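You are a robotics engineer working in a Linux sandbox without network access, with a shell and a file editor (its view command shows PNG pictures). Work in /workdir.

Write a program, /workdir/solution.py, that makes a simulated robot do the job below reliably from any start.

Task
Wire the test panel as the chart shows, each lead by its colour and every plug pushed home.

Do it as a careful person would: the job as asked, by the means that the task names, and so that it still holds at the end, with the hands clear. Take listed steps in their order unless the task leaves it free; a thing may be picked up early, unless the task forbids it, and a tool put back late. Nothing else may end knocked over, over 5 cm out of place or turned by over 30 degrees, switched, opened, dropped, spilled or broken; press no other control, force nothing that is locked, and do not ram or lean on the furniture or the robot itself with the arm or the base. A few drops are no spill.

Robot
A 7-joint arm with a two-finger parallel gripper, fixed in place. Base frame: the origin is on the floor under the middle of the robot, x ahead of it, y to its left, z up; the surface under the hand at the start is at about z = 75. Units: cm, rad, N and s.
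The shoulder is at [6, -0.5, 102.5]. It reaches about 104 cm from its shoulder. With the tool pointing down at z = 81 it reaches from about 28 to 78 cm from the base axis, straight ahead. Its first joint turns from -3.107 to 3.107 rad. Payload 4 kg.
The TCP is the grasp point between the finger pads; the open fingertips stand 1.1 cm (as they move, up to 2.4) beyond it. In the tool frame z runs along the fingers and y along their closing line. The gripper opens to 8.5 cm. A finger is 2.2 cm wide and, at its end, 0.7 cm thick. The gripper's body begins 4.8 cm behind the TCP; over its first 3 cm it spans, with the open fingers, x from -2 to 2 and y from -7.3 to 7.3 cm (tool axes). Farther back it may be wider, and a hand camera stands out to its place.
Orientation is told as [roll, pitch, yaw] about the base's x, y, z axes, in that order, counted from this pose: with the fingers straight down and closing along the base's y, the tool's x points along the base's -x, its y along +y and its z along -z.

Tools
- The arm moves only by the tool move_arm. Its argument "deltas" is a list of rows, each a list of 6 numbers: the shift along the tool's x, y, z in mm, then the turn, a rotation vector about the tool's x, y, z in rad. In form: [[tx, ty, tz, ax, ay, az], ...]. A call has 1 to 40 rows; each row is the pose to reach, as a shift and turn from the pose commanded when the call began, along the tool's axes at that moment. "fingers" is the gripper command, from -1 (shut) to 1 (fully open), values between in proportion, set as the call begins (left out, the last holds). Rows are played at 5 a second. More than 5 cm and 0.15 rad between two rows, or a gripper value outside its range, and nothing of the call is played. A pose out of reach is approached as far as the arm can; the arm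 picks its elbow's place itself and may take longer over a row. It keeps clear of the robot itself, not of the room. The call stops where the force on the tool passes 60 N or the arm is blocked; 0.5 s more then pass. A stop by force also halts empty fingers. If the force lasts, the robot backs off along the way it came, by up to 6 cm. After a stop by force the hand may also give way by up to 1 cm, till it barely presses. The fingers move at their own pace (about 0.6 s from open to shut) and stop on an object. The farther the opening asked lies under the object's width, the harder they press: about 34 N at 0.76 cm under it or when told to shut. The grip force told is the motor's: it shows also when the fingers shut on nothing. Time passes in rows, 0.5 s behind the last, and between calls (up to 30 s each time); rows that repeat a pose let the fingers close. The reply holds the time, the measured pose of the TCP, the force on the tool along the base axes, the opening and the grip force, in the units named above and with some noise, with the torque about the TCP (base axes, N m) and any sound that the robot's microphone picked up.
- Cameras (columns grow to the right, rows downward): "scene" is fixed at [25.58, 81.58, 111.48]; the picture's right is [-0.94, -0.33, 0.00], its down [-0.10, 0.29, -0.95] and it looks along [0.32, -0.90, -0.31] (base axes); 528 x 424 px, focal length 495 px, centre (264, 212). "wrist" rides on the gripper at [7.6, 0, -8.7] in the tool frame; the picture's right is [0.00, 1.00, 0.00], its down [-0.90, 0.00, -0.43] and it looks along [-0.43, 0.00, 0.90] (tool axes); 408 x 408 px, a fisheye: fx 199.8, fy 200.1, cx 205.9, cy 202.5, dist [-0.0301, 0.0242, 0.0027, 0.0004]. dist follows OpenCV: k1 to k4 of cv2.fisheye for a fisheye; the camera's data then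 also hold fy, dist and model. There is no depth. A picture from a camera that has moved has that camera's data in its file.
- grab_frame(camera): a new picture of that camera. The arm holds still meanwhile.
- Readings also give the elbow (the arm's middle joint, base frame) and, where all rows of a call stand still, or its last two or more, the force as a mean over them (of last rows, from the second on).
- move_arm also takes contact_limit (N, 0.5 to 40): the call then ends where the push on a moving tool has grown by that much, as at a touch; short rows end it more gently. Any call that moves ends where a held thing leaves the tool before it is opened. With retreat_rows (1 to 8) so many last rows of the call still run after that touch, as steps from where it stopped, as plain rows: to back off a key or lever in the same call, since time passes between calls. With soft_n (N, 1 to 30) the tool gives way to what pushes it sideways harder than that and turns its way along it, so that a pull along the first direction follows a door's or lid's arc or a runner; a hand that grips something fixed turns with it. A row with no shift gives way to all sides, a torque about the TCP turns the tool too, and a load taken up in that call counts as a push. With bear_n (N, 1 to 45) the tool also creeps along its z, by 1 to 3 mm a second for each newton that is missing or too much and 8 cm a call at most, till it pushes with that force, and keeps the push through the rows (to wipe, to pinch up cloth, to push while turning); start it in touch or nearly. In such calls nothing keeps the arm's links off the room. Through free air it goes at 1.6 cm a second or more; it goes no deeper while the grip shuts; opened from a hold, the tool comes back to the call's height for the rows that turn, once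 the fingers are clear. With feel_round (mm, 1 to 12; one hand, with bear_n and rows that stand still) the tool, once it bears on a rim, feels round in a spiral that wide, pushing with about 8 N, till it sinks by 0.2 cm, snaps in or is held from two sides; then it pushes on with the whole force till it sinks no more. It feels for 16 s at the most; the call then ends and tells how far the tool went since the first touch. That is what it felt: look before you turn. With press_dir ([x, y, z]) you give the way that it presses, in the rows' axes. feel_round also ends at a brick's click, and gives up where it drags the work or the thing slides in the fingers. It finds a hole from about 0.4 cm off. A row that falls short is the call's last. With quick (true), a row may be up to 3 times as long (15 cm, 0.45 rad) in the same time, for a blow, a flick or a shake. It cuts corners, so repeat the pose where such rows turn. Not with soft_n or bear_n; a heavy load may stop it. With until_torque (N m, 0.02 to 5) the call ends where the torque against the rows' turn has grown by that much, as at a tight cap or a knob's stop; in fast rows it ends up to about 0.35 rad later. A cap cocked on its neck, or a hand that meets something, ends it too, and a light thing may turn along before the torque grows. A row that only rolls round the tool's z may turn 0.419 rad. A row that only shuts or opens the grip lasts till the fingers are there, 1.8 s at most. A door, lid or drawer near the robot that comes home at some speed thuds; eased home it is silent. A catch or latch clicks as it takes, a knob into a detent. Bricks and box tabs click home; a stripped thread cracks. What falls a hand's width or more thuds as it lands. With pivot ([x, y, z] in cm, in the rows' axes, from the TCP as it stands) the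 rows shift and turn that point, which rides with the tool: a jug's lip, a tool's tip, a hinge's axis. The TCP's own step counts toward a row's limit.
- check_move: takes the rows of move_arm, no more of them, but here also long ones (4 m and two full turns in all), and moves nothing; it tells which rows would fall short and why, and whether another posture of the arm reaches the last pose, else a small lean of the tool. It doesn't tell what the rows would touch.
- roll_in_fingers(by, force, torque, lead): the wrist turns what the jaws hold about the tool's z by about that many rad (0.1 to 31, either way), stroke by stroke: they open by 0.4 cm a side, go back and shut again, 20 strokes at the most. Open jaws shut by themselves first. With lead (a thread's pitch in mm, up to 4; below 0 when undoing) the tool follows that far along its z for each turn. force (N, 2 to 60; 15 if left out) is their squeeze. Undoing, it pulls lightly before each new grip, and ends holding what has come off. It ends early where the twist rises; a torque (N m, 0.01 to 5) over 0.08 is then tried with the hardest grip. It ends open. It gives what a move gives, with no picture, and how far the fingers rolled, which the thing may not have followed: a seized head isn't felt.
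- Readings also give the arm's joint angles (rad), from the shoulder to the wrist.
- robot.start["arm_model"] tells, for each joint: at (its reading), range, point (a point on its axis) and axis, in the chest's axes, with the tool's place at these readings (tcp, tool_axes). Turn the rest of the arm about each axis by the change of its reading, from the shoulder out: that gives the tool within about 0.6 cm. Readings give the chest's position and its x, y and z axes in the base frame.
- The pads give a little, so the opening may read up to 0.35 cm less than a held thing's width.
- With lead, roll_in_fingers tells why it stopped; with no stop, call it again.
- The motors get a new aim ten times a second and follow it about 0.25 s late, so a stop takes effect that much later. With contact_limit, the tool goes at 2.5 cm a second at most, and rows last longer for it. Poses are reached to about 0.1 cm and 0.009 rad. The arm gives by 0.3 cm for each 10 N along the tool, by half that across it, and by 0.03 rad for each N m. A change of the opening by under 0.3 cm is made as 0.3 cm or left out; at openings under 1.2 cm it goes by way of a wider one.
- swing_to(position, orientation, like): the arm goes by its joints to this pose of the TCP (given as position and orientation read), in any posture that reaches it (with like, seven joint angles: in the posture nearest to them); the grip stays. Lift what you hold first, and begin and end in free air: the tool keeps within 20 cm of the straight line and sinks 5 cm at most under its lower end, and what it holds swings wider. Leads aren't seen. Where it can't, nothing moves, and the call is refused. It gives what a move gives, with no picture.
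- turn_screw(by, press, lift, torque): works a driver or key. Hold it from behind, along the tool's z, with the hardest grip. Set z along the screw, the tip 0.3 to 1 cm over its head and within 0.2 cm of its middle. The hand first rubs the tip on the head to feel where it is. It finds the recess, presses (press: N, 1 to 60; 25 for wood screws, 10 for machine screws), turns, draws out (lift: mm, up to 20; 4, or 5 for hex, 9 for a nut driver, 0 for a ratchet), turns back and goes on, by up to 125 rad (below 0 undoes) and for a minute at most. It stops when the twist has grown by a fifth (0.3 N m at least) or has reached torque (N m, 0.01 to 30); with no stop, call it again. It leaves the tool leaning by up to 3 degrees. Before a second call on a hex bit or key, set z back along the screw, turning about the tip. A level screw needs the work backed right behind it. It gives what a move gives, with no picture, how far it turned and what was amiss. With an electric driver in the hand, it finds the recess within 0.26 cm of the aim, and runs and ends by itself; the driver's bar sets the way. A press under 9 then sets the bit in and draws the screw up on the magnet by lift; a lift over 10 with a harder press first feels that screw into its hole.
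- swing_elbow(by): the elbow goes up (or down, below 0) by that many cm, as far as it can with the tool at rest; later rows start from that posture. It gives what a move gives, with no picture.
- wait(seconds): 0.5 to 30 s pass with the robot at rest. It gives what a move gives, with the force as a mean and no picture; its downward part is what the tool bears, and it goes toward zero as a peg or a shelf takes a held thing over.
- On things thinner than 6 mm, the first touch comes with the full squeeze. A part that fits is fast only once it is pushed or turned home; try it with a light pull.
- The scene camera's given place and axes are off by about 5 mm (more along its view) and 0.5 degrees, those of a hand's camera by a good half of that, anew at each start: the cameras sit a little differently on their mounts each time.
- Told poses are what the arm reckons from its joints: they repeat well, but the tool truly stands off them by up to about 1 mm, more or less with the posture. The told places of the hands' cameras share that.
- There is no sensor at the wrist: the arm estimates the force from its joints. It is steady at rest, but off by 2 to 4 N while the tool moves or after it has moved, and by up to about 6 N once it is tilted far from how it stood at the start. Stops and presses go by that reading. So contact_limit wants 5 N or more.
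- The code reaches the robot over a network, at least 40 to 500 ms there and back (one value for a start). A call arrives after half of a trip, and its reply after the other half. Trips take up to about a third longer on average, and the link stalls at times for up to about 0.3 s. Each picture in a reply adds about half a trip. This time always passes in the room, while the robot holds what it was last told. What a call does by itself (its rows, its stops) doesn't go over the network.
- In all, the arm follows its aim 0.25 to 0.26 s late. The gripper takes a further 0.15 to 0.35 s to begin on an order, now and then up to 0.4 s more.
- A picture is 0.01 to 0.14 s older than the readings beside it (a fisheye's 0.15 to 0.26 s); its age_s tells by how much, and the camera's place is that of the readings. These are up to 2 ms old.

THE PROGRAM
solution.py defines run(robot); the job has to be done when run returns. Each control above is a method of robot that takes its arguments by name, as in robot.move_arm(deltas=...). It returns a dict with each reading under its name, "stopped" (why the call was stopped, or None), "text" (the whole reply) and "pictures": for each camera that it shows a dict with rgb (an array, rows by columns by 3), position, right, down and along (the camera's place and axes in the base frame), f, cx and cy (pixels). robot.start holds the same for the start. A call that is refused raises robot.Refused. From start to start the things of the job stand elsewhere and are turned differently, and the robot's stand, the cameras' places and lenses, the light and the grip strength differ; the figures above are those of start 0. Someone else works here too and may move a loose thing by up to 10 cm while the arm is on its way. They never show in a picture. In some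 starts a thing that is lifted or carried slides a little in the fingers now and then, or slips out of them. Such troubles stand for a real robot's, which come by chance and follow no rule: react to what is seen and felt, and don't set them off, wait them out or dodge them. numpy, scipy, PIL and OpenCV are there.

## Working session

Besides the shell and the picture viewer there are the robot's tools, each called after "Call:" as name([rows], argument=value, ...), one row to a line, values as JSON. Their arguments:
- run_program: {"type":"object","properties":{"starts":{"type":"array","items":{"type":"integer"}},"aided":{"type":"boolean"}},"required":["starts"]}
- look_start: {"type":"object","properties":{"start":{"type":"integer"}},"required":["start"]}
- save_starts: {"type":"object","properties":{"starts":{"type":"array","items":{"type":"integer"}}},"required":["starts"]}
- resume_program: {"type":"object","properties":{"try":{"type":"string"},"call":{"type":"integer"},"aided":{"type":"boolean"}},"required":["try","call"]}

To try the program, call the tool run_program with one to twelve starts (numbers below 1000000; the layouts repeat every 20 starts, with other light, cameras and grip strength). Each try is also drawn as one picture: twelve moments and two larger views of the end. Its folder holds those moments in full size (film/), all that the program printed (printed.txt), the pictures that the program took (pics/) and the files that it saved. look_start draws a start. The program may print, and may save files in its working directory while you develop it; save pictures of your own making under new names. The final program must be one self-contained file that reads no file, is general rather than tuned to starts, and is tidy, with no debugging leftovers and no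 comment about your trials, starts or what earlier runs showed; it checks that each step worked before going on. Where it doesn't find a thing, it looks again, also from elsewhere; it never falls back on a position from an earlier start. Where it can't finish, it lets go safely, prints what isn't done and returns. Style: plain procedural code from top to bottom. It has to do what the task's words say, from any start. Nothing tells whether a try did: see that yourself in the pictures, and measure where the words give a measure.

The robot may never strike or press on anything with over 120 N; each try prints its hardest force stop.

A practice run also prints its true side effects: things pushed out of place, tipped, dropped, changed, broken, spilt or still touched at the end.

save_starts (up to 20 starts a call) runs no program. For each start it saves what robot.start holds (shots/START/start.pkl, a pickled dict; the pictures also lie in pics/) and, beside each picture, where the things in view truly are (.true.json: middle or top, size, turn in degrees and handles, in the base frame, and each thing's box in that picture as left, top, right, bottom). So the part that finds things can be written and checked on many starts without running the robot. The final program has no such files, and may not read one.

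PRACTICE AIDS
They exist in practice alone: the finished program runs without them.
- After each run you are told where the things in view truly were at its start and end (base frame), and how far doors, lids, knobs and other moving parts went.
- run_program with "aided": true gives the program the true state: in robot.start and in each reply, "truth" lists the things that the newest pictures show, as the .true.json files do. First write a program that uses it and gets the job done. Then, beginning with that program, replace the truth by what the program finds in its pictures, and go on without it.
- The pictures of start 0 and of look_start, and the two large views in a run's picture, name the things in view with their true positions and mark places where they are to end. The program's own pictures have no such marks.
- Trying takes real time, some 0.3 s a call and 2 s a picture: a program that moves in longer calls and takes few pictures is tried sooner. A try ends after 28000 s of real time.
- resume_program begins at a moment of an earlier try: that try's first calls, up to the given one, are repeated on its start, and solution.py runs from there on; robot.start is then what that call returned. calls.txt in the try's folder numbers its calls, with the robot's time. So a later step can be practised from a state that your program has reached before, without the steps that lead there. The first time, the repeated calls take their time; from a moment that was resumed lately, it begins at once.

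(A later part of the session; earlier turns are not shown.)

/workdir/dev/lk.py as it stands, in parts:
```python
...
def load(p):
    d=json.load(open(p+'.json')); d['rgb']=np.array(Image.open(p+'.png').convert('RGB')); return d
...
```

Call:
run_program(starts=[300,301,302,303,304,305,306,307,308,309], aided=false)

```text
start 300: the program ran to its end; ended at 633 s after 266 calls; force stops 0; side effects: none; picture: runs/058_start300/film.png
truly, at the start (base frame, cm): blue lead middle [50.6, -17.6, 75.4]; blue plug middle [51.8, -2.8, 75.6], turned -4.0 degrees; blue plug middle [49.6, -32.4, 75.6], turned -4.0 degrees; yellow lead middle [45.6, 18.5, 75.5]; yellow plug middle [48.7, 32.9, 75.6], turned -8.0 degrees; yellow plug middle [40.8, 4.4, 75.6], turned -21.0 degrees; white lead middle [49.9, -3.6, 75.3]; white plug middle [53.3, 10.7, 75.4], turned -13.0 degrees; white plug middle [46.8, -17.9, 75.4], turned -13.0 degrees; red lead middle [43.5, 20.3, 75.3]; red plug middle [41.7, 34.9, 75.5], turned 6.0 degrees; red plug middle [46.0, 5.9, 75.5], turned 13.0 degrees
truly, at the end (base frame, cm): blue lead middle [68.0, 15.7, 84.0]; blue plug middle [64.6, 19.7, 79.8], turned -90.0 degrees; blue plug middle [64.6, 11.3, 80.6], turned -90.0 degrees; yellow lead middle [67.9, -3.6, 83.9]; yellow plug middle [64.6, 2.3, 80.7], turned -91.0 degrees; yellow plug middle [64.6, -6.1, 79.9], turned -90.0 degrees; white lead middle [73.9, 14.0, 84.9]; white plug middle [74.1, 20.7, 80.2], turned -90.0 degrees; white plug middle [68.5, 11.3, 80.9], turned -90.0 degrees; red lead middle [71.9, -0.8, 83.5]; red plug middle [68.6, 2.3, 80.8], turned 90.0 degrees; red plug middle [74.1, -6.6, 80.8], turned 90.0 degrees; wiring chart middle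 [89.0, 3.1, 88.3], turned -89.0 degrees
All four leads are plugged in.

start 301: the program ran to its end; ended at 1238 s after 483 calls; force stops 0; side effects: none; picture: runs/058_start301/film.png
truly, at the start (base frame, cm): blue lead middle [43.1, 6.0, 75.4]; blue plug middle [48.4, 19.8, 75.6], turned -21.0 degrees; blue plug middle [37.5, -7.8, 75.6], turned -25.0 degrees; yellow lead middle [52.9, 35.2, 75.4]; yellow plug middle [47.7, 49.2, 75.6], turned 20.0 degrees; yellow plug middle [57.9, 21.3, 75.6], turned 20.0 degrees; white lead middle [61.8, 8.7, 75.3]; white plug middle [62.6, 23.3, 75.4], turned -3.0 degrees; white plug middle [61.2, -5.9, 75.4], turned -3.0 degrees; red lead middle [51.8, 26.6, 75.3]; red plug middle [53.4, 41.2, 75.5], turned -6.0 degrees; red plug middle [50.1, 12.0, 75.5], turned -9.0 degrees
truly, at the end (base frame, cm): blue lead middle [72.6, 25.5, 82.7]; blue plug middle [69.6, 21.3, 80.7], turned 90.0 degrees; blue plug middle [69.6, 29.7, 79.8], turned 91.0 degrees; yellow lead middle [72.2, 7.1, 82.3]; yellow plug middle [69.6, 12.3, 80.6], turned -90.0 degrees; yellow plug middle [69.6, 3.9, 79.8], turned -90.0 degrees; white lead middle [77.0, 24.6, 83.3]; white plug middle [79.1, 30.7, 80.2], turned -89.0 degrees; white plug middle [73.6, 21.3, 80.8], turned -90.0 degrees; red lead middle [79.3, 9.8, 85.2]; red plug middle [79.1, 3.4, 80.8], turned -179.0 degrees; red plug middle [73.6, 12.3, 80.9], turned -90.0 degrees; wiring chart middle [94.3, 17.7, 88.3], turned -89.0 degrees
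All four leads are plugged in.

start 302: the program ran to its end; ended at 1115 s after 444 calls; force stops 0; side effects: none; picture: runs/058_start302/film.png
truly, at the start (base frame, cm): blue lead middle [46.3, -6.4, 75.4]; blue plug middle [46.2, 8.5, 75.6], turned 0.0 degrees; blue plug middle [46.5, -21.2, 75.6], turned 0.0 degrees; yellow lead middle [42.5, 27.2, 75.4]; yellow plug middle [48.8, 40.7, 75.6], turned -25.0 degrees; yellow plug middle [36.2, 13.8, 75.6], turned -25.0 degrees; white lead middle [57.5, -8.3, 75.3]; white plug middle [58.4, 6.3, 75.4], turned -3.0 degrees; white plug middle [56.7, -22.9, 75.4], turned -4.0 degrees; red lead middle [56.9, 27.2, 75.3]; red plug middle [59.4, 41.6, 75.5], turned -10.0 degrees; red plug middle [54.2, 12.8, 75.5], turned -10.0 degrees; output flange middle [52.3, 59.3, 77.6], turned -80.0 degrees; hub cap middle [68.3, 56.3, 75.8], turned 90.0 degrees
truly, at the end (base frame, cm): blue lead middle [65.7, 19.1, 83.8]; blue plug middle [64.6, 16.3, 80.6], turned 90.0 degrees; blue plug middle [64.6, 24.7, 79.8], turned 90.0 degrees; yellow lead middle [64.8, 3.1, 82.7]; yellow plug middle [64.6, -1.2, 79.9], turned 90.0 degrees; yellow plug middle [64.6, 7.3, 80.6], turned 90.0 degrees; white lead middle [74.0, 19.1, 84.8]; white plug middle [74.1, 25.7, 80.2], turned -90.0 degrees; white plug middle [68.6, 16.3, 80.8], turned -91.0 degrees; red lead middle [74.4, 4.8, 85.2]; red plug middle [74.1, -1.6, 80.8], turned 180.0 degrees; red plug middle [68.6, 7.3, 80.9], turned -90.0 degrees; wiring chart middle [89.9, 12.7, 88.3], turned -91.0 degrees
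All four leads are plugged in.

start 303: the program ran to its end; ended at 1012 s after 420 calls; force stops 0; side effects: none; picture: runs/058_start303/film.png
truly, at the start (base frame, cm): blue lead middle [5.8, -37.8, 75.4]; blue plug middle [19.6, -32.4, 75.6], turned -68.0 degrees; blue plug middle [-8.0, -43.4, 75.6], turned -68.0 degrees; yellow lead middle [42.7, -39.3, 75.4]; yellow plug middle [56.9, -34.8, 75.6], turned -73.0 degrees; yellow plug middle [28.5, -43.6, 75.6], turned -73.0 degrees; white lead middle [-1.5, -47.3, 75.3]; white plug middle [13.2, -47.4, 75.4], turned -90.0 degrees; white plug middle [-16.1, -47.4, 75.4], turned -90.0 degrees; red lead middle [42.2, -51.3, 75.3]; red plug middle [56.7, -53.7, 75.5], turned -100.0 degrees; red plug middle [27.7, -48.6, 75.5], turned -100.0 degrees
truly, at the end (base frame, cm): blue lead middle [30.3, -63.7, 82.3]; blue plug middle [34.6, -59.7, 79.9], turned 180.0 degrees; blue plug middle [26.3, -59.6, 80.6], turned -180.0 degrees; yellow lead middle [11.3, -63.1, 83.9]; yellow plug middle [8.9, -59.6, 79.9], turned -1.0 degrees; yellow plug middle [17.3, -59.6, 80.6], turned 1.0 degrees; white lead middle [28.9, -69.0, 84.7]; white plug middle [26.3, -63.6, 80.9], turned -1.0 degrees; white plug middle [35.7, -69.2, 80.3], turned 1.0 degrees; red lead middle [14.7, -66.6, 83.9]; red plug middle [17.3, -63.6, 80.8], turned 1.0 degrees; red plug middle [8.3, -69.1, 80.8], turned 0.0 degrees; wiring chart middle [25.5, -85.0, 88.3], turned 180.0 degrees; hub cap middle [66.3, -63.3, 75.8], turned 0.0 degrees; output flange middle [69.2, -47.3, 77.6], turned -170.0 degrees; bearing bridge middle [74.7, -55.8, 75.7], turned 177.0 degrees
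All four leads are plugged in.

start 304: the program ran to its end; ended at 673 s after 265 calls; force stops 0; side effects: none; picture: runs/058_start304/film.png
truly, at the start (base frame, cm): blue lead middle [40.5, 0.6, 75.4]; blue plug middle [45.6, 14.5, 75.6], turned -28.0 degrees; blue plug middle [37.0, -13.8, 75.6], turned -14.0 degrees; yellow lead middle [44.9, 17.4, 75.3]; yellow plug middle [47.7, 31.9, 75.6], turned -11.0 degrees; yellow plug middle [41.9, 2.8, 75.6], turned -12.0 degrees; white lead middle [53.8, -7.7, 75.3]; white plug middle [54.6, 6.9, 75.4], turned -3.0 degrees; white plug middle [53.1, -22.3, 75.4], turned -3.0 degrees; red lead middle [57.5, 24.4, 75.3]; red plug middle [57.0, 39.0, 75.5], turned 2.0 degrees; red plug middle [57.9, 9.7, 75.5], turned 2.0 degrees
truly, at the end (base frame, cm): blue lead middle [67.8, 15.6, 84.1]; blue plug middle [64.6, 11.3, 80.7], turned 90.0 degrees; blue plug middle [64.5, 19.7, 79.9], turned 90.0 degrees; yellow lead middle [67.9, -3.6, 83.8]; yellow plug middle [64.5, 2.3, 80.7], turned -90.0 degrees; yellow plug middle [64.6, -6.1, 79.9], turned -90.0 degrees; white lead middle [74.0, 14.0, 85.0]; white plug middle [74.1, 20.7, 80.2], turned -90.0 degrees; white plug middle [68.6, 11.3, 80.9], turned -91.0 degrees; red lead middle [71.9, -0.5, 83.6]; red plug middle [68.6, 2.3, 80.8], turned 90.0 degrees; red plug middle [74.1, -6.6, 80.8], turned 90.0 degrees; wiring chart middle [89.3, 8.1, 88.3], turned -89.0 degrees
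All four leads are plugged in.

start 305: the program ran to its end; ended at 751 s after 325 calls; force stops 0; side effects: none; picture: runs/058_start305/film.png
truly, at the start (base frame, cm): blue lead middle [10.1, -48.5, 75.5]; blue plug middle [24.0, -44.1, 75.6], turned -80.0 degrees; blue plug middle [-2.9, -55.6, 75.6], turned -58.0 degrees; yellow lead middle [46.8, -52.6, 75.4]; yellow plug middle [61.6, -52.9, 75.6], turned -91.0 degrees; yellow plug middle [31.9, -52.2, 75.6], turned -91.0 degrees; white lead middle [10.2, -49.0, 75.3]; white plug middle [24.5, -52.0, 75.4], turned -98.0 degrees; white plug middle [-4.4, -47.1, 75.4], turned -90.0 degrees; red lead middle [45.9, -43.5, 75.3]; red plug middle [59.4, -49.2, 75.5], turned -113.0 degrees; red plug middle [32.4, -37.7, 75.5], turned -113.0 degrees
truly, at the end (base frame, cm): blue lead middle [34.9, -62.2, 84.5]; blue plug middle [31.3, -59.6, 80.7], turned 0.0 degrees; blue plug middle [39.7, -59.6, 79.8], turned 0.0 degrees; yellow lead middle [19.1, -61.5, 87.8]; yellow plug middle [13.9, -59.6, 79.8], turned 0.0 degrees; yellow plug middle [22.3, -59.6, 80.6], turned -180.0 degrees; white lead middle [34.0, -69.0, 85.0]; white plug middle [40.7, -69.1, 80.2], turned 179.0 degrees; white plug middle [31.2, -63.6, 80.9], turned 180.0 degrees; red lead middle [19.7, -66.1, 83.6]; red plug middle [13.4, -69.1, 80.8], turned -90.0 degrees; red plug middle [22.3, -63.6, 80.8], turned 180.0 degrees; wiring chart middle [28.8, -84.4, 88.3], turned 177.0 degrees
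All four leads are plugged in.

start 306: the program ran to its end; ended at 3620 s after 1424 calls; force stops 1, the hardest at 60 N; side effects: none; picture: runs/058_start306/film.png
truly, at the start (base frame, cm): blue lead middle [15.7, -37.0, 75.4]; blue plug middle [29.3, -31.1, 75.6], turned -66.0 degrees; blue plug middle [2.2, -43.2, 75.6], turned -66.0 degrees; yellow lead middle [40.7, -45.9, 75.4]; yellow plug middle [55.5, -45.6, 75.6], turned -89.0 degrees; yellow plug middle [25.9, -46.1, 75.6], turned -89.0 degrees; white lead middle [2.7, -50.8, 75.3]; white plug middle [17.3, -52.4, 75.4], turned -96.0 degrees; white plug middle [-11.9, -49.4, 75.4], turned -96.0 degrees; red lead middle [37.4, -40.7, 75.3]; red plug middle [52.1, -41.0, 75.5], turned -91.0 degrees; red plug middle [22.8, -40.3, 75.5], turned -91.0 degrees
truly, at the end (base frame, cm): blue lead middle [35.8, -62.4, 84.8]; blue plug middle [39.7, -59.6, 79.9], turned 180.0 degrees; blue plug middle [31.3, -59.6, 80.6], turned 180.0 degrees; yellow lead middle [16.9, -56.4, 79.8]; yellow plug middle [22.4, -50.1, 75.7], turned 126.0 degrees; yellow plug middle [13.8, -59.6, 79.9], turned 180.0 degrees; white lead middle [34.0, -69.0, 84.5]; white plug middle [40.7, -69.1, 80.2], turned 180.0 degrees; white plug middle [31.3, -63.6, 80.8], turned 179.0 degrees; red lead middle [19.8, -69.3, 85.1]; red plug middle [13.3, -69.1, 80.8], turned 91.0 degrees; red plug middle [22.3, -63.6, 80.8], turned 180.0 degrees; wiring chart middle [30.5, -84.4, 88.3], turned 178.0 degrees
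Not done, no plug in: M2

start 307: the program ran to its end; ended at 631 s after 275 calls; force stops 0; side effects: none; picture: runs/058_start307/film.png
truly, at the start (base frame, cm): blue lead middle [40.1, -2.1, 75.4]; blue plug middle [43.7, 12.3, 75.6], turned -14.0 degrees; blue plug middle [36.7, -16.6, 75.6], turned -14.0 degrees; yellow lead middle [51.6, 18.2, 75.4]; yellow plug middle [52.0, 33.1, 75.6], turned -2.0 degrees; yellow plug middle [51.1, 3.4, 75.6], turned -2.0 degrees; white lead middle [57.2, -6.5, 75.3]; white plug middle [55.5, 8.1, 75.4], turned 7.0 degrees; white plug middle [59.0, -21.0, 75.4], turned 7.0 degrees; red lead middle [58.1, 32.7, 75.3]; red plug middle [57.5, 47.4, 75.5], turned 2.0 degrees; red plug middle [58.5, 18.0, 75.5], turned 2.0 degrees
truly, at the end (base frame, cm): blue lead middle [68.1, 19.2, 85.1]; blue plug middle [64.6, 16.3, 80.7], turned 90.0 degrees; blue plug middle [64.6, 24.7, 79.8], turned 90.0 degrees; yellow lead middle [67.9, 1.4, 83.7]; yellow plug middle [64.6, 7.3, 80.7], turned -90.0 degrees; yellow plug middle [64.6, -1.1, 79.8], turned -90.0 degrees; white lead middle [71.6, 19.4, 83.0]; white plug middle [74.1, 25.7, 80.2], turned -91.0 degrees; white plug middle [68.6, 16.3, 80.8], turned -90.0 degrees; red lead middle [71.3, 4.8, 83.7]; red plug middle [68.7, 7.3, 80.9], turned 89.0 degrees; red plug middle [74.1, -1.6, 80.8], turned -179.0 degrees; wiring chart middle [88.9, 3.0, 88.3], turned -93.0 degrees
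All four leads are plugged in.

start 308: the program ran to its end; ended at 687 s after 303 calls; force stops 0; side effects: none; picture: runs/058_start308/film.png
truly, at the start (base frame, cm): blue lead middle [46.2, 1.8, 75.4]; blue plug middle [50.7, 16.0, 75.6], turned -17.0 degrees; blue plug middle [41.8, -12.4, 75.6], turned -17.0 degrees; yellow lead middle [54.3, 32.3, 75.4]; yellow plug middle [51.8, 47.0, 75.6], turned 9.0 degrees; yellow plug middle [56.6, 17.7, 75.6], turned 9.0 degrees; white lead middle [58.5, -2.4, 75.3]; white plug middle [60.7, 12.1, 75.4], turned -8.0 degrees; white plug middle [56.6, -16.9, 75.4], turned -8.0 degrees; red lead middle [48.0, 23.9, 75.3]; red plug middle [49.7, 38.5, 75.5], turned -7.0 degrees; red plug middle [46.0, 9.4, 75.5], turned -7.0 degrees
truly, at the end (base frame, cm): blue lead middle [72.2, 25.6, 84.6]; blue plug middle [69.6, 21.3, 80.7], turned 90.0 degrees; blue plug middle [69.5, 29.7, 79.9], turned 90.0 degrees; yellow lead middle [72.9, 6.3, 83.8]; yellow plug middle [69.6, 12.3, 80.7], turned -90.0 degrees; yellow plug middle [69.6, 3.9, 79.8], turned -91.0 degrees; white lead middle [79.0, 24.0, 84.7]; white plug middle [79.1, 30.7, 80.2], turned -91.0 degrees; white plug middle [73.6, 21.3, 80.8], turned -91.0 degrees; red lead middle [76.8, 9.5, 83.8]; red plug middle [73.6, 12.3, 80.8], turned 90.0 degrees; red plug middle [79.1, 3.4, 80.8], turned 90.0 degrees; wiring chart middle [94.0, 15.1, 88.3], turned -92.0 degrees
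All four leads are plugged in.

start 309: the program ran to its end; ended at 652 s after 258 calls; force stops 0; side effects: none; picture: runs/058_start309/film.png
truly, at the start (base frame, cm): blue lead middle [39.3, 1.8, 75.4]; blue plug middle [43.3, 16.1, 75.6], turned -15.0 degrees; blue plug middle [35.5, -12.5, 75.6], turned -15.0 degrees; yellow lead middle [47.6, 27.7, 75.4]; yellow plug middle [46.0, 42.4, 75.6], turned 6.0 degrees; yellow plug middle [49.3, 13.0, 75.6], turned 9.0 degrees; white lead middle [45.7, 6.5, 75.3]; white plug middle [50.0, 20.5, 75.4], turned -16.0 degrees; white plug middle [41.7, -7.6, 75.4], turned -16.0 degrees; red lead middle [55.6, 37.5, 75.3]; red plug middle [54.7, 52.1, 75.5], turned 3.0 degrees; red plug middle [56.4, 22.8, 75.5], turned 3.0 degrees; output flange middle [52.3, 64.2, 77.6], turned -80.0 degrees
truly, at the end (base frame, cm): blue lead middle [67.4, 25.7, 84.7]; blue plug middle [64.6, 29.7, 79.8], turned -89.0 degrees; blue plug middle [64.6, 21.3, 80.7], turned -90.0 degrees; yellow lead middle [66.9, 8.7, 87.5]; yellow plug middle [64.6, 3.8, 79.9], turned 90.0 degrees; yellow plug middle [64.6, 12.3, 80.6], turned -89.0 degrees; white lead middle [74.0, 24.1, 84.9]; white plug middle [74.1, 30.7, 80.2], turned -89.0 degrees; white plug middle [68.6, 21.3, 80.8], turned -91.0 degrees; red lead middle [71.9, 9.4, 83.6]; red plug middle [68.7, 12.3, 80.8], turned 90.0 degrees; red plug middle [74.1, 3.4, 80.8], turned 90.0 degrees; wiring chart middle [88.4, 25.7, 88.3], turned -91.0 degrees
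All four leads are plugged in.
```

View /workdir/runs/058_start306/film.png

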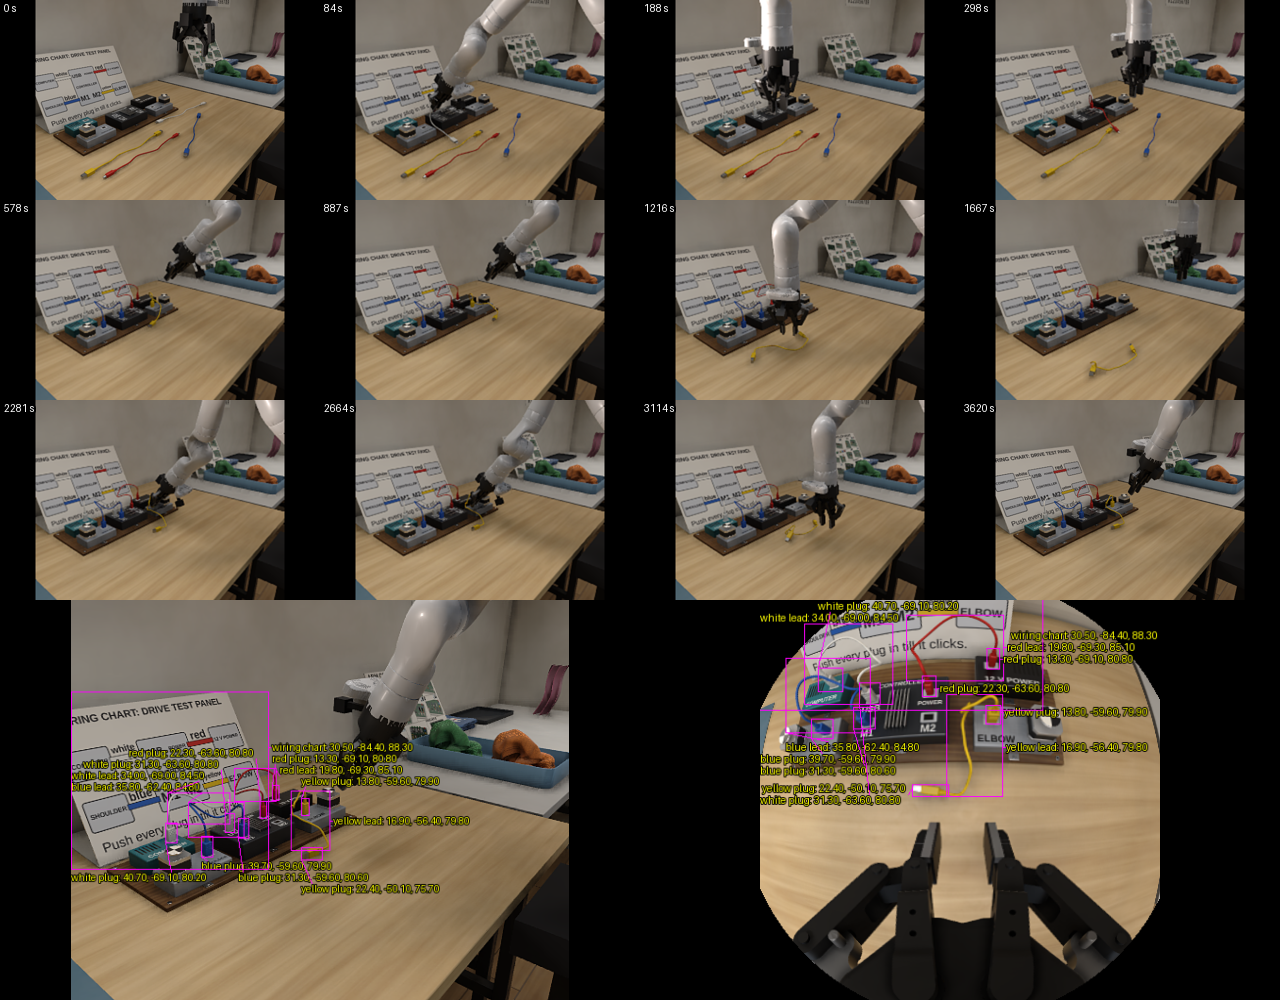

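```bash
cd /workdir && cp solution.py dev/final_v49.py && ls runs/058_start306 runs/058_start306/pics | head -20; ls runs/058_start306/pics | wc -l; head -c 1500 runs/058_start306/calls.txt; ls dev
```

```text
runs/058_start306:
calls.txt
film
film.png
pics
printed.txt
solution.py

runs/058_start306/pics:
000_scene.json
000_scene.png
000_wrist.json
000_wrist.png
006_wrist.json
006_wrist.png
009_wrist.json
009_wrist.png
011_wrist.json
011_wrist.png
014_wrist.json
412
1 5.7 s swing_to
2 10.3 s move_arm
3 12.1 s move_arm
4 12.2 s grab_frame
5 17.3 s move_arm
6 17.4 s grab_frame
7 21.1 s move_arm
8 21.2 s grab_frame
9 24.7 s move_arm
10 24.8 s grab_frame
11 26.8 s move_arm
12 26.9 s grab_frame
13 30.4 s move_arm
14 30.6 s grab_frame
15 37.0 s move_arm
16 37.1 s grab_frame
17 40.9 s move_arm
18 41.0 s grab_frame
19 46.6 s move_arm
20 46.7 s grab_frame
21 49.2 s move_arm
22 49.3 s grab_frame
23 51.1 s check_move
24 54.9 s move_arm
25 55.0 s grab_frame
26 56.2 s move_arm
27 58.2 s move_arm
28 59.8 s move_arm
29 61.2 s move_arm
30 62.6 s move_arm
31 64.6 s move_arm
32 66.0 s move_arm
33 72.3 s move_arm
34 77.7 s move_arm
35 83.7 s move_arm
36 85.5 s move_arm
37 86.8 s move_arm
38 89.8 s move_arm
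39 91.4 s move_arm
40 92.6 s move_arm
41 96.3 s move_arm
42 101.4 s move_arm
43 103.6 s move_arm
44 105.8 s move_arm
45 107.8 s move_arm
46 113.6 s move_arm
47 115.7 s move_arm
48 115.8 s grab_frame
49 119.3 s move_arm
50 119.5 s grab_frame
51 123.7 s move_arm
52 123.8 s grab_frame
53 126.2 s check_move
54 131.2 s move_arm
55 134.4 s move_arm
56 134.6 s grab_frame
57 135.7 s move_arm
58 137.7 s move_arm
59 138.9 s move_arm
60 140.2 s move_arm
61 141.4 s move_arm
62 142.6 s move_arm
63 144.6 s move_arm
64 146.0 s move_arm
65 150.7 s move_arm
66 152.6 s move_arm
67 154.0 s move_arm
68 156.9 s move_arm
69 158.5 s move_arm
70 159.7 s move_arm
71 162.7 s move_arm
72 164.1 s move_arm
73 165.3 s move_arm
74 168.8 s move_arm
75 173.8 s move_arm
76 176.0 s move_aba0.pkl
ba0.py
base.py
brief.sh
crop.py
dbg.py
e1.py
ed.py
final.py
final_v47.py
final_v49.py
geo.py
hist.py
ik.py
lg.sh
lib.py
lk.py
lk2.py
lk3.py
loose.py
m_a.py
m_k.py
m_p.py
m_q.py
m_t.py
main1.py
main2.py
main3.py
main3q.py
main4.py
main5.py
main5x.py
main6.py
main7.py
main8.py
main9.py
mk.py
pan.py
pf.py
pl.sh
pp.sh
pq.sh
pr.py
pre.py
pre2.py
pu.py
resume.py
show.py
sm.py
t1.py
t10.py
t11.py
t12.py
t13.py
t14.py
t15.py
t16.py
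t2.py
t3.py
t4.py
t5.py
t6.py
t7.py
t8.py
t9.py
tags.py
tr.sh
trs.py
```

```bash
cd /workdir && cat > dev/sheet.py <<'EOF'
import sys,glob,json,re,numpy as np,cv2
run=sys.argv[1]; t0=float(sys.argv[2]); t1=float(sys.argv[3]); mode=sys.argv[4] if len(sys.argv)>4 else 'survey'
times={int(l.split()[0]):float(l.split()[1]) for l in open(run+'/calls.txt')}
ims=[]
for f in sorted(glob.glob(run+'/pics/*_wrist.png'),key=lambda f:int(f.split('/')[-1].split('_')[0])):
    n=int(f.split('/')[-1].split('_')[0]); t=times.get(n,0)
    if not t0<=t<=t1: continue
    j=json.load(open(f[:-4]+'.json'))
    z=j['position'][2]
    if mode=='survey' and not (abs(z-104.2)<0.6): continue
    im=cv2.imread(f)[0:240,84:324].copy()
    cv2.putText(im,f'{n} {t:.0f}s',(2,236),0,0.5,(255,255,255),2);cv2.putText(im,f'{n} {t:.0f}s',(2,236),0,0.5,(0,0,0),1)
    ims.append(im)
W=7
while len(ims)%W: ims.append(np.zeros_like(ims[0]))
cv2.imwrite('dev/sheet.png',np.vstack([np.hstack(ims[i:i+W]) for i in range(0,len(ims),W)]))
print(len(ims))
EOF
python3 dev/sheet.py runs/058_start306 450 2000; cat runs/058_start306/pics/014_wrist.json | head -30
```

```text
35
{"position": [26.77, -61.68, 97.96], "right": [-0.9999, 0.0159, -0.0008], "down": [0.014, 0.9003, 0.4349], "along": [0.0077, 0.4348, -0.9005], "f": 199.8, "cx": 205.9, "cy": 202.5, "fy": 200.1, "dist": [-0.0301, 0.0242, 0.0027, 0.0004], "model": "fisheye", "age_s": 0.193}
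```

View /workdir/dev/sheet.png

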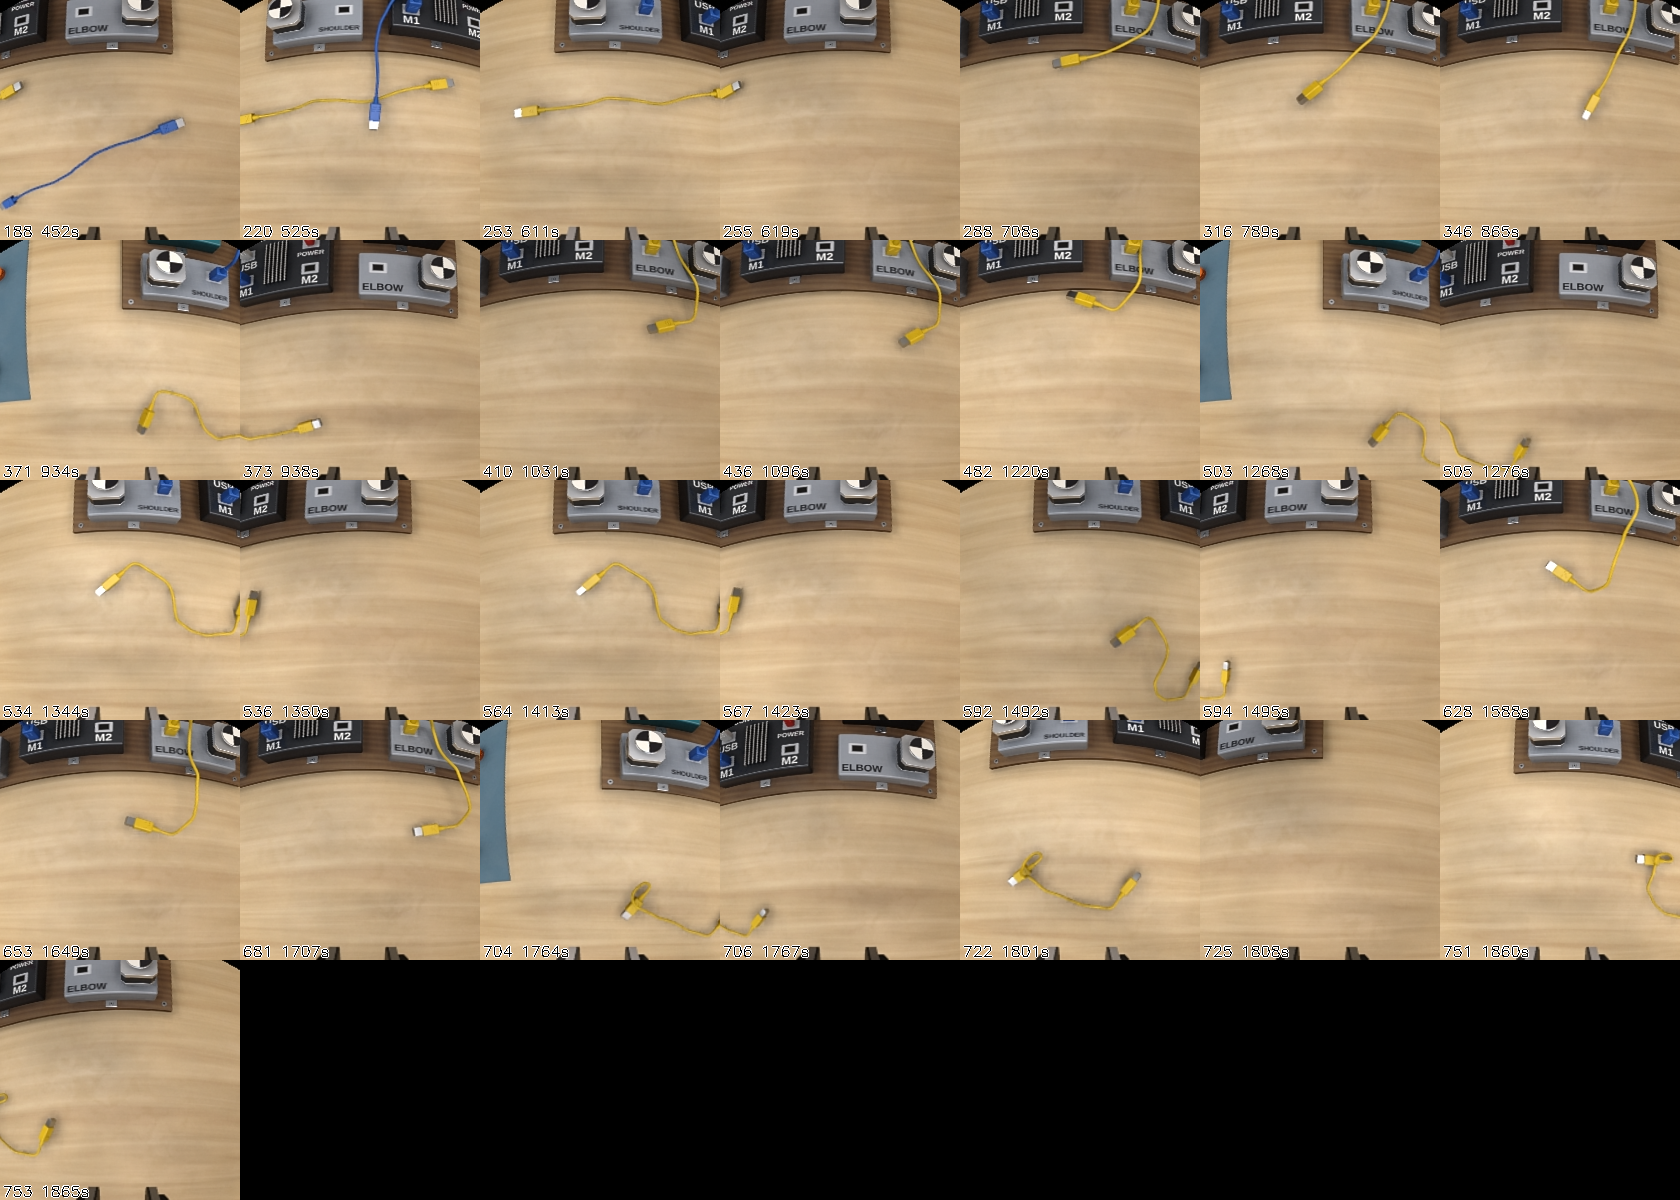

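```bash
cd /workdir && cat dev/mk.py dev/m_k.py dev/main3q.py dev/resume.py; cat parts/p6_job.py | sed -n 170,215p
```

```text
"""mk.py main [run_start time]: builds solution.py; with a run, embeds the job state at that time and prints the call number"""
import sys,glob,pickle
text=''.join(open(f).read() for f in sorted(glob.glob('parts/p*.py')))+open('dev/dbg.py').read()
if len(sys.argv)>2:
    n,s=sys.argv[2].split('_'); run=f'runs/{int(n):03d}_start{s}'; t=float(sys.argv[3])
    jobs=pickle.load(open(run+'/jobs.pkl','rb')); key=min(jobs,key=lambda k:abs(k-t))
    text+='\nSTATE = %r\n'%jobs[key]
    calls=[l.split() for l in open(run+'/calls.txt') if l[0].isdigit()]
    print(run,min((c for c in calls if c[3]=='move_arm'),key=lambda c:abs(float(c[1])-key)),key)
text+=open(f'dev/{sys.argv[1]}.py').read()
compile(text,'solution.py','exec'); open('solution.py','w').write(text)


def run(robot):
    job = resumed(robot)
    global fetch
    laid, real = [job["laid"]], fetch

    def fetch(job, *a):
        if laid:
            job["laid"] = laid.pop()
        return real(job, *a)
    global PATIENCE
    PATIENCE = job["reply"]["time"] + 700
    try:
        wire_lead(job, "yellow")
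    except Exception:
        log(traceback.format_exc()); print("CRASH")
    print(sorted(job["seated"]))
    dump()


def peek(job, tag):
    say("peek", tag)


def check_hold(job, colour, hold):
    say("held", job["reply"]["width"])


_run = run


def run(robot):
    try:
        _run(robot)
    except Exception as error:
        log(traceback.format_exc())
        print("CRASH", repr(error)[:100])
    dump()


def resumed(robot, run, **more):
    shots = _pickle.load(open("/workdir/runs/%s/shots.pkl" % run, "rb")) if False else None

def holding(job):
    return abs(job["reply"]["width"] - job["width"]) < 0.2


def let_go(job):
    """Opens the fingers a little and draws them back: over the panel along the tool, over the table upward."""
    set_fingers(job, job["width"] + 1.2)
    point, axes = job["tool"]
    back = -axes[:, 2] if in_panel(job["panel"], point)[0] > BLOCKS["board"][0] else 0.5 * UP
    travel(job, [eased(job, (point + 7 * back, axes)), eased(job, (point + 12 * back + 4 * UP, axes))], step=2.5)


def lay_down(job, colour, hold, anchor):
    """Lays the held plug on a free spot, with its lead drawn out straight behind it."""
    point, axes = job["tool"]
    tool, forward = plan_rest(job, colour, hold, anchor) if job["reply"]["width"] > 0.15 else (None, None)
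    say("  lay down", tool and in_panel(job["panel"], tool[0]), job["reply"]["width"])
    lift = [(point + 4 * UP, axes)]
    ahead = job["panel"]["axes"][:, 0] * min(0, -14 - in_panel(job["panel"], point)[0])
    if not tool:
        travel(job, lift)
    elif anchor:
        travel(job, lift + [(point + 4 * UP + ahead / 2, axes), (tool[0] + 5 * UP, tool[1])], step=3)
    else:
        travel(job, lift + [(point + 6 * UP + 1.5 * ahead, axes)], step=3)
        travel(job, hop_to(job, (tool[0] - 22 * forward + 25 * UP, tool[1]), 28), rest=6, step=3)
    if tool:
        travel(job, [(tool[0] + 2.5 * UP, tool[1])], step=2)
        travel(job, [tool], step=0.5, contact_limit=8)
        job["laid"] = job["tool"][0]
    let_go(job)
    peek(job, "laid down")


def fetch(job, colour, socket, anchor, attempt):
    """Takes a loose plug so that it can go into the socket. Returns its pose in tool axes, or None.

    A free lead whose plugs both lie badly is laid down anew instead, by each end in turn.
    """
    slants = (50, 46, 42, 38) if SOCKETS[socket][0] > 0 else (50, 46, 42, 38, 34)
    options, awkward = [], []
    for rank, (pose, view) in enumerate(survey(job, colour, anchor, attempt)):
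        plans = [] if anchor else plan_grip(job, colour, pose, clutter_map(job, [view], colour, pose[0]), slants)
        cost = plans[0]["cost"] if plans else 20
        if job["laid"] is not None and np.linalg.norm(pose[0] - job["laid"]) < 7:
```

```bash
cd /workdir && python3 dev/sheet.py runs/058_start306 1860 3700; cat dev/sm.py; cat dev/brief.sh; ls runs | tail -80 | tr '\n' ' '
```

```text
35
"""sm.py RUN starts: one token per attempt. Shot number, a/b = first/second plug, then what happened"""
import sys,re
for s in sys.argv[2:]:
    t=open(f'runs/{int(sys.argv[1]):03d}_start{s}/log.txt').read(); parts=t.split('>> ===== '); out=[]; col=None; shot=0
    for k,p in enumerate(parts[1:]):
        sh=re.findall(r'>> \[(?:shot|scene) (\d+)',parts[k]); shot=int(sh[-1]) if sh else shot
        p,_,chk=p.partition('>> shares')
        c=p.split()[0]; w=[]
        if c!=col: out.append('\n  '+c[:3].upper()+':'); col=c
        f=re.findall(r'faces \[(.*?)\] rpy \[(.*?)\]',p); two="['" in p.split('\n')[0]
        if 'regrip' in p: w.append('PULL'+('' if 'trail' in p else 'x'+re.search(r'regrip \D+(?:\d\D+ )?(\d\.\d+)',p)[1]))
        elif not f: w.append('nospot')
        elif two: a=[float(x) for x in f[-1][1].split()] or [0,90,0]; w.append('(%d,%d)r%dp%dh%d'%(*[round(float(x)) for x in f[-1][0].split()[:2]],a[0],a[1],a[2]%360))
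        pl=re.search(r'  plan ([\d.]+) open \S+ slant (\d+)',p); cf=re.search(r'confirm (\S+) (\S+)',p); g=re.search(r'gripped (\S+)',p)
        if f and 'plans' not in p: w.append('nofit')
        elif f and not pl: w.append('noreach' if '>>   reach' in p else 'noplan')
        elif pl:
            if int(pl[2])<30 or float(pl[1])>2: w.append(('s' if int(pl[2])<30 else 'd')+('%.0f'%float(pl[1]) if float(pl[1])>2 else ''))
            if not cf: w.append('nohop')
            elif not g: w.append('moved')
            elif 'held' not in p: w.append('badgrip'+g[1])
        for tr in re.findall(r'trail \((\S+), (\S+),',p): w.append('T%s/%s'%tr)
        n=len(re.findall(r'>>   prod ',p)); m=len(re.findall(r'>>   push ',p))
        if re.search(r' in t\d',p): w.append('IN'+(str(n) if n>1 else '')+'!'*(m-1))
        elif n: w.append('FAIL%d'%n+'!'*m)
        elif 'lay down' in p and not (pl and int(pl[2])<30): w.append('LOST' if 'lay down None' in p else 'NOWAY')
        for x in re.findall(r'limit at (\d+) N',p+chk): w.append('F'+x)
        d=re.search(r'doubtful (\{.*?\})',chk)
        if d: w.append('DOUBT'+d[1])
        if 'Traceback' in p+chk: w.append('CRASH')
        if w==['IN'] : out.append('ok;')
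        else: out.append(f'#{shot}'+('b' if two else 'a')+' '+'-'.join(w)+';')
    print(s,' '.join(out))
#!/bin/bash
r=${1:-$(ls -d runs/* | tail -1)}
grep -a ">>" $r/log.txt | grep -av "shot\|confirm\|spotted\|plans \[\]\|hang\|unwound\|prod" | sed 's/>> *//; s/ err(d,w,n).*tilt [-0-9.]* \[(.*//; s/^held.*tilt \([-0-9.]*\).*/t\1/; s/\[scene [0-9]*\] //; s/ short.*//; s/ open.*//; s/  */ /g' | tr '\n' '|' | sed 's/=====/\n/g' | cut -c1-${2:-420}; echo
036_start18 036_start19 036_start22 036_start24 036_start25 036_start34 036_start8 037_start13 038_start17 039_start17 040_start19 041_start10 041_start13 041_start16 041_start17 041_start18 041_start19 042_start18 043_start17 044_start16 045_start1 045_start13 045_start14 045_start18 045_start19 045_start2 045_start4 045_start5 046_start100 046_start101 046_start102 046_start103 046_start104 046_start105 046_start106 046_start107 046_start108 046_start109 051_start251 051_start252 051_start268 051_start278 052_start251 052_start252 052_start268 052_start278 053_start110 053_start111 053_start112 053_start113 053_start114 053_start115 053_start116 053_start117 053_start118 053_start119 053_start123 054_start114 055_start115 056_start115 057_start114 057_start115 057_start135 057_start136 057_start138 057_start139 057_start141 057_start147 057_start221 057_start234 058_start300 058_start301 058_start302 058_start303 058_start304 058_start305 058_start306 058_start307 058_start308 058_start309 
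```

View /workdir/dev/sheet.png

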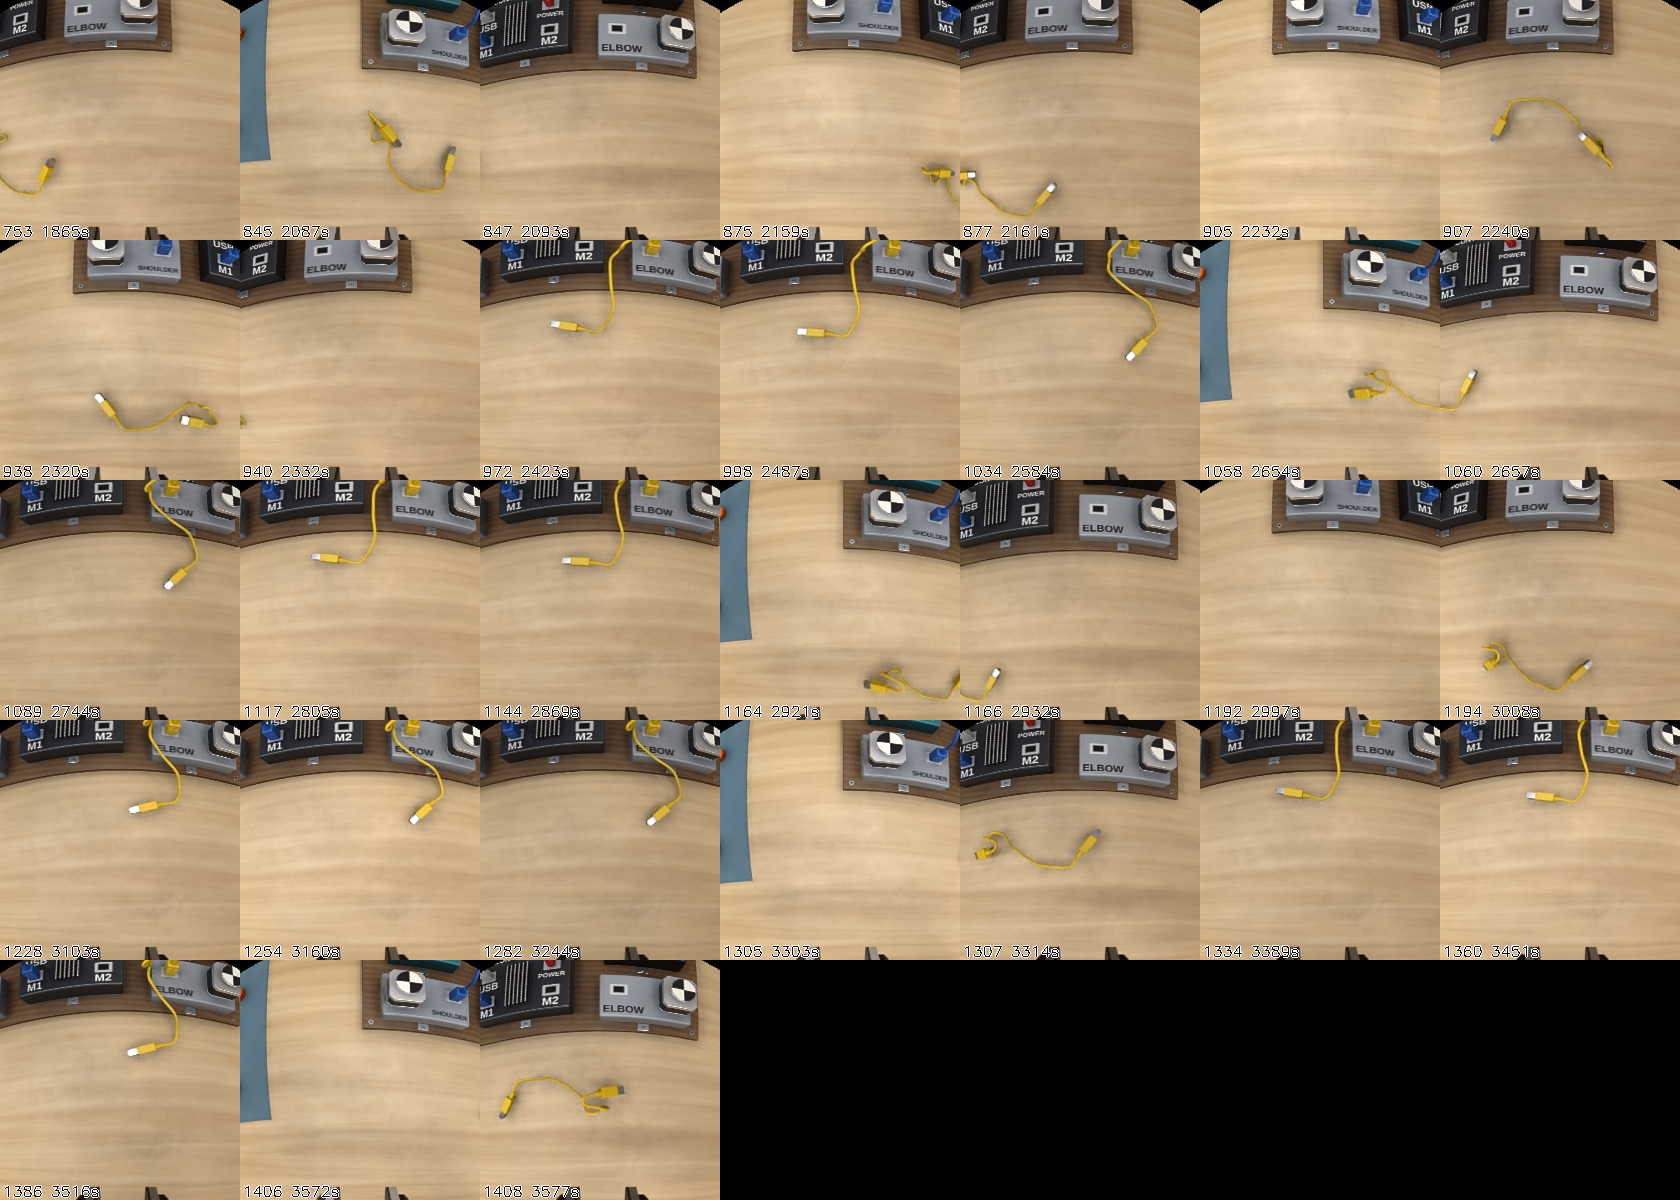

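```bash
cd /workdir && for d in runs/*/; do [ -f $d/log.txt ] || continue; n=$(basename $d); r=$((10#${n%%_*})); s=${n##*start}; [ $r -ge 20 ] || continue; python3 dev/sm.py $r $s 2>/dev/null | tr -d '\n' | sed "s/^/$r /"; echo; done > /tmp/all.txt; wc -l /tmp/all.txt; python3 - <<'EOF'
import re
rows=[]
for l in open('/tmp/all.txt'):
    w=l.split()
    if len(w)<2: continue
    for col,part in re.findall(r'(WHI|RED|BLU|YEL):(.*?)(?=WHI:|RED:|BLU:|YEL:|$)',l):
        for m in re.finditer(r'b \((-?\d+),(-?\d+)\)r(-?\d+)p(-?\d+)h(\d+)-(\S+);',part):
            rows.append((int(m[5]),w[0],w[1],col,m[1],m[2],m[3],m[4],m[6]))
for r in sorted(rows):
    if (r[0]<135 or r[0]>235) and 'nofit' not in r[-1]: print(r)
EOF
grep -n "handy" parts_v4*/p6_job.py | cut -c1-220; for d in runs/0[23]*; do grep -l "handy" $d/solution.py 2>/dev/null; done | head -2
```

```text
99 /tmp/all.txt
(5, '36', '25', 'YEL', '-8', '-2', '147', '-42', 'noplan')
(63, '41', '18', 'WHI', '-10', '6', '-44', '-5', 'noplan')
(72, '25', '9', 'WHI', '-12', '10', '70', '4', 'noplan')
(81, '41', '18', 'WHI', '-14', '6', '86', '6', 'noplan')
(82, '20', '6', 'RED', '-12', '1', '-5', '0', 's8')
(86, '20', '6', 'RED', '-13', '0', '-5', '1', 's8-badgrip0.0')
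(87, '25', '7', 'YEL', '-11', '-7', '42', '8', 'noplan')
(88, '25', '9', 'WHI', '-12', '9', '63', '-1', 'noplan')
(88, '41', '18', 'WHI', '-14', '4', '86', '14', 'noplan')
(91, '41', '18', 'WHI', '-14', '6', '82', '-1', 'noplan')
(96, '25', '7', 'YEL', '-12', '-8', '42', '5', 'noplan')
(98, '20', '6', 'RED', '-12', '-3', '-4', '-2', 'IN')
(98, '41', '18', 'WHI', '-14', '7', '80', '-1', 'noplan')
(99, '25', '7', 'YEL', '-12', '-9', '45', '6', 'noplan')
(99, '41', '18', 'WHI', '-14', '6', '87', '13', 'noplan')
(99, '41', '18', 'WHI', '-15', '7', '87', '15', 'noplan')
(100, '22', '1', 'WHI', '-8', '10', '28', '-25', 'noplan')
(100, '25', '9', 'WHI', '-13', '1', '77', '15', 'noplan')
(101, '22', '1', 'WHI', '-8', '9', '21', '-16', 'noplan')
(101, '25', '7', 'YEL', '-12', '-10', '47', '7', 'noplan')
(101, '25', '9', 'WHI', '-14', '7', '66', '3', 'noplan')
(102, '25', '9', 'WHI', '-14', '4', '76', '14', 'noplan')
(104, '25', '7', 'YEL', '-13', '-10', '45', '6', 'noplan')
(105, '25', '7', 'YEL', '-13', '-9', '47', '6', 'noplan')
(106, '22', '1', 'WHI', '-9', '10', '65', '-43', 's8-badgrip0.0')
(106, '22', '1', 'WHI', '-9', '12', '43', '-26', 's-badgrip0.24')
(111, '25', '7', 'YEL', '-13', '-12', '50', '11', 'noplan')
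(114, '25', '7', 'YEL', '-13', '-14', '60', '11', 'noplan')
(117, '25', '9', 'WHI', '-13', '6', '60', '9', 'noplan')
(121, '25', '7', 'YEL', '-13', '-15', '49', '8', 'noplan')
(127, '22', '12', 'YEL', '-13', '-5', '57', '5', 's5')
(128, '25', '9', 'WHI', '-14', '4', '68', '4', 'noplan')
(130, '33', '1', 'WHI', '-14', '9', '51', '4', 'noplan')
(131, '57', '138', 'YEL', '-11', '0', '-3', '4', 'd5-FAIL3!')
(132, '22', '1', 'WHI', '-9', '9', '17', '-34', 's6-moved')
(239, '25', '15', 'RED', '-10', '-4', '12', '28', 'd3-NOWAY')
(241, '57', '221', 'WHI', '-11', '3', '-25', '-37', 'noplan')
(246, '25', '15', 'RED', '-9', '-8', '16', '26', 'noplan')
(254, '41', '18', 'WHI', '-10', '5', '79', '1', 'noplan')
(256, '41', '13', 'BLU', '-11', '3', '5', '4', 'd3-IN')
(257, '41', '18', 'WHI', '-10', '5', '-15', '6', 'noplan')
(257, '41', '18', 'WHI', '-10', '5', '-19', '9', 'noplan')
(259, '25', '9', 'WHI', '-12', '6', '110', '8', 'noplan')
(259, '41', '18', 'WHI', '-10', '5', '-19', '5', 'd5-badgrip0.93')
(262, '25', '9', 'WHI', '-12', '7', '106', '8', 'noplan')
(264, '41', '18', 'WHI', '-14', '6', '-33', '4', 'noplan')
(275, '41', '18', 'WHI', '-10', '0', '-22', '7', 'd5-badgrip0.93')
(275, '41', '18', 'WHI', '-10', '5', '34', '30', 'badgrip0.0')
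(276, '25', '15', 'RED', '-9', '-15', '9', '39', 'noplan')
(277, '41', '18', 'WHI', '-10', '0', '-26', '12', 'd3-moved')
(279, '41', '18', 'WHI', '-10', '0', '-24', '15', 'd3-moved')
(281, '41', '18', 'WHI', '-13', '0', '106', '13', 'noplan')
(283, '41', '18', 'WHI', '-10', '-1', '-25', '14', 'd2-moved')
(284, '41', '18', 'WHI', '-10', '-1', '-22', '16', 'd3-badgrip0.93')
(285, '57', '221', 'WHI', '-9', '5', '1', '32', 'noplan')
(292, '41', '18', 'WHI', '-10', '-2', '-18', '16', 'badgrip0.93')
parts_v45/p6_job.py:202:            handy = pose[1][:2, 0] @ job["panel"]["axes"][:2, 0] < -0.5 * np.linalg.norm(pose[1][:2, 0]) if anchor else attempt % 3 < 2
parts_v45/p6_job.py:203:            if handy and plans and plans[0]["cost"] < 6 + min(attempt, 2):
parts_v46/p6_job.py:202:            handy = pose[1][:2, 0] @ job["panel"]["axes"][:2, 0] < -0.5 * np.linalg.norm(pose[1][:2, 0]) if anchor else attempt % 3 < 2
parts_v46/p6_job.py:203:            if handy and plans and plans[0]["cost"] < 6 + min(attempt, 2):
parts_v47/p6_job.py:218:            handy = pose[1][:2, 0] @ job["panel"]["axes"][:2, 0] < -0.5 * np.linalg.norm(pose[1][:2, 0]) if anchor else attempt % 3 < 2
parts_v47/p6_job.py:219:            if handy and plans and plans[0]["cost"] < 6 + min(attempt, 2):
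parts_v48/p6_job.py:224:            handy = pose[1][:2, 0] @ job["panel"]["axes"][:2, 0] < -0.5 * np.linalg.norm(pose[1][:2, 0]) if anchor else attempt % 3 < 2
parts_v48/p6_job.py:225:            if handy and plans and plans[0]["cost"] < 6 + min(attempt, 2):
```

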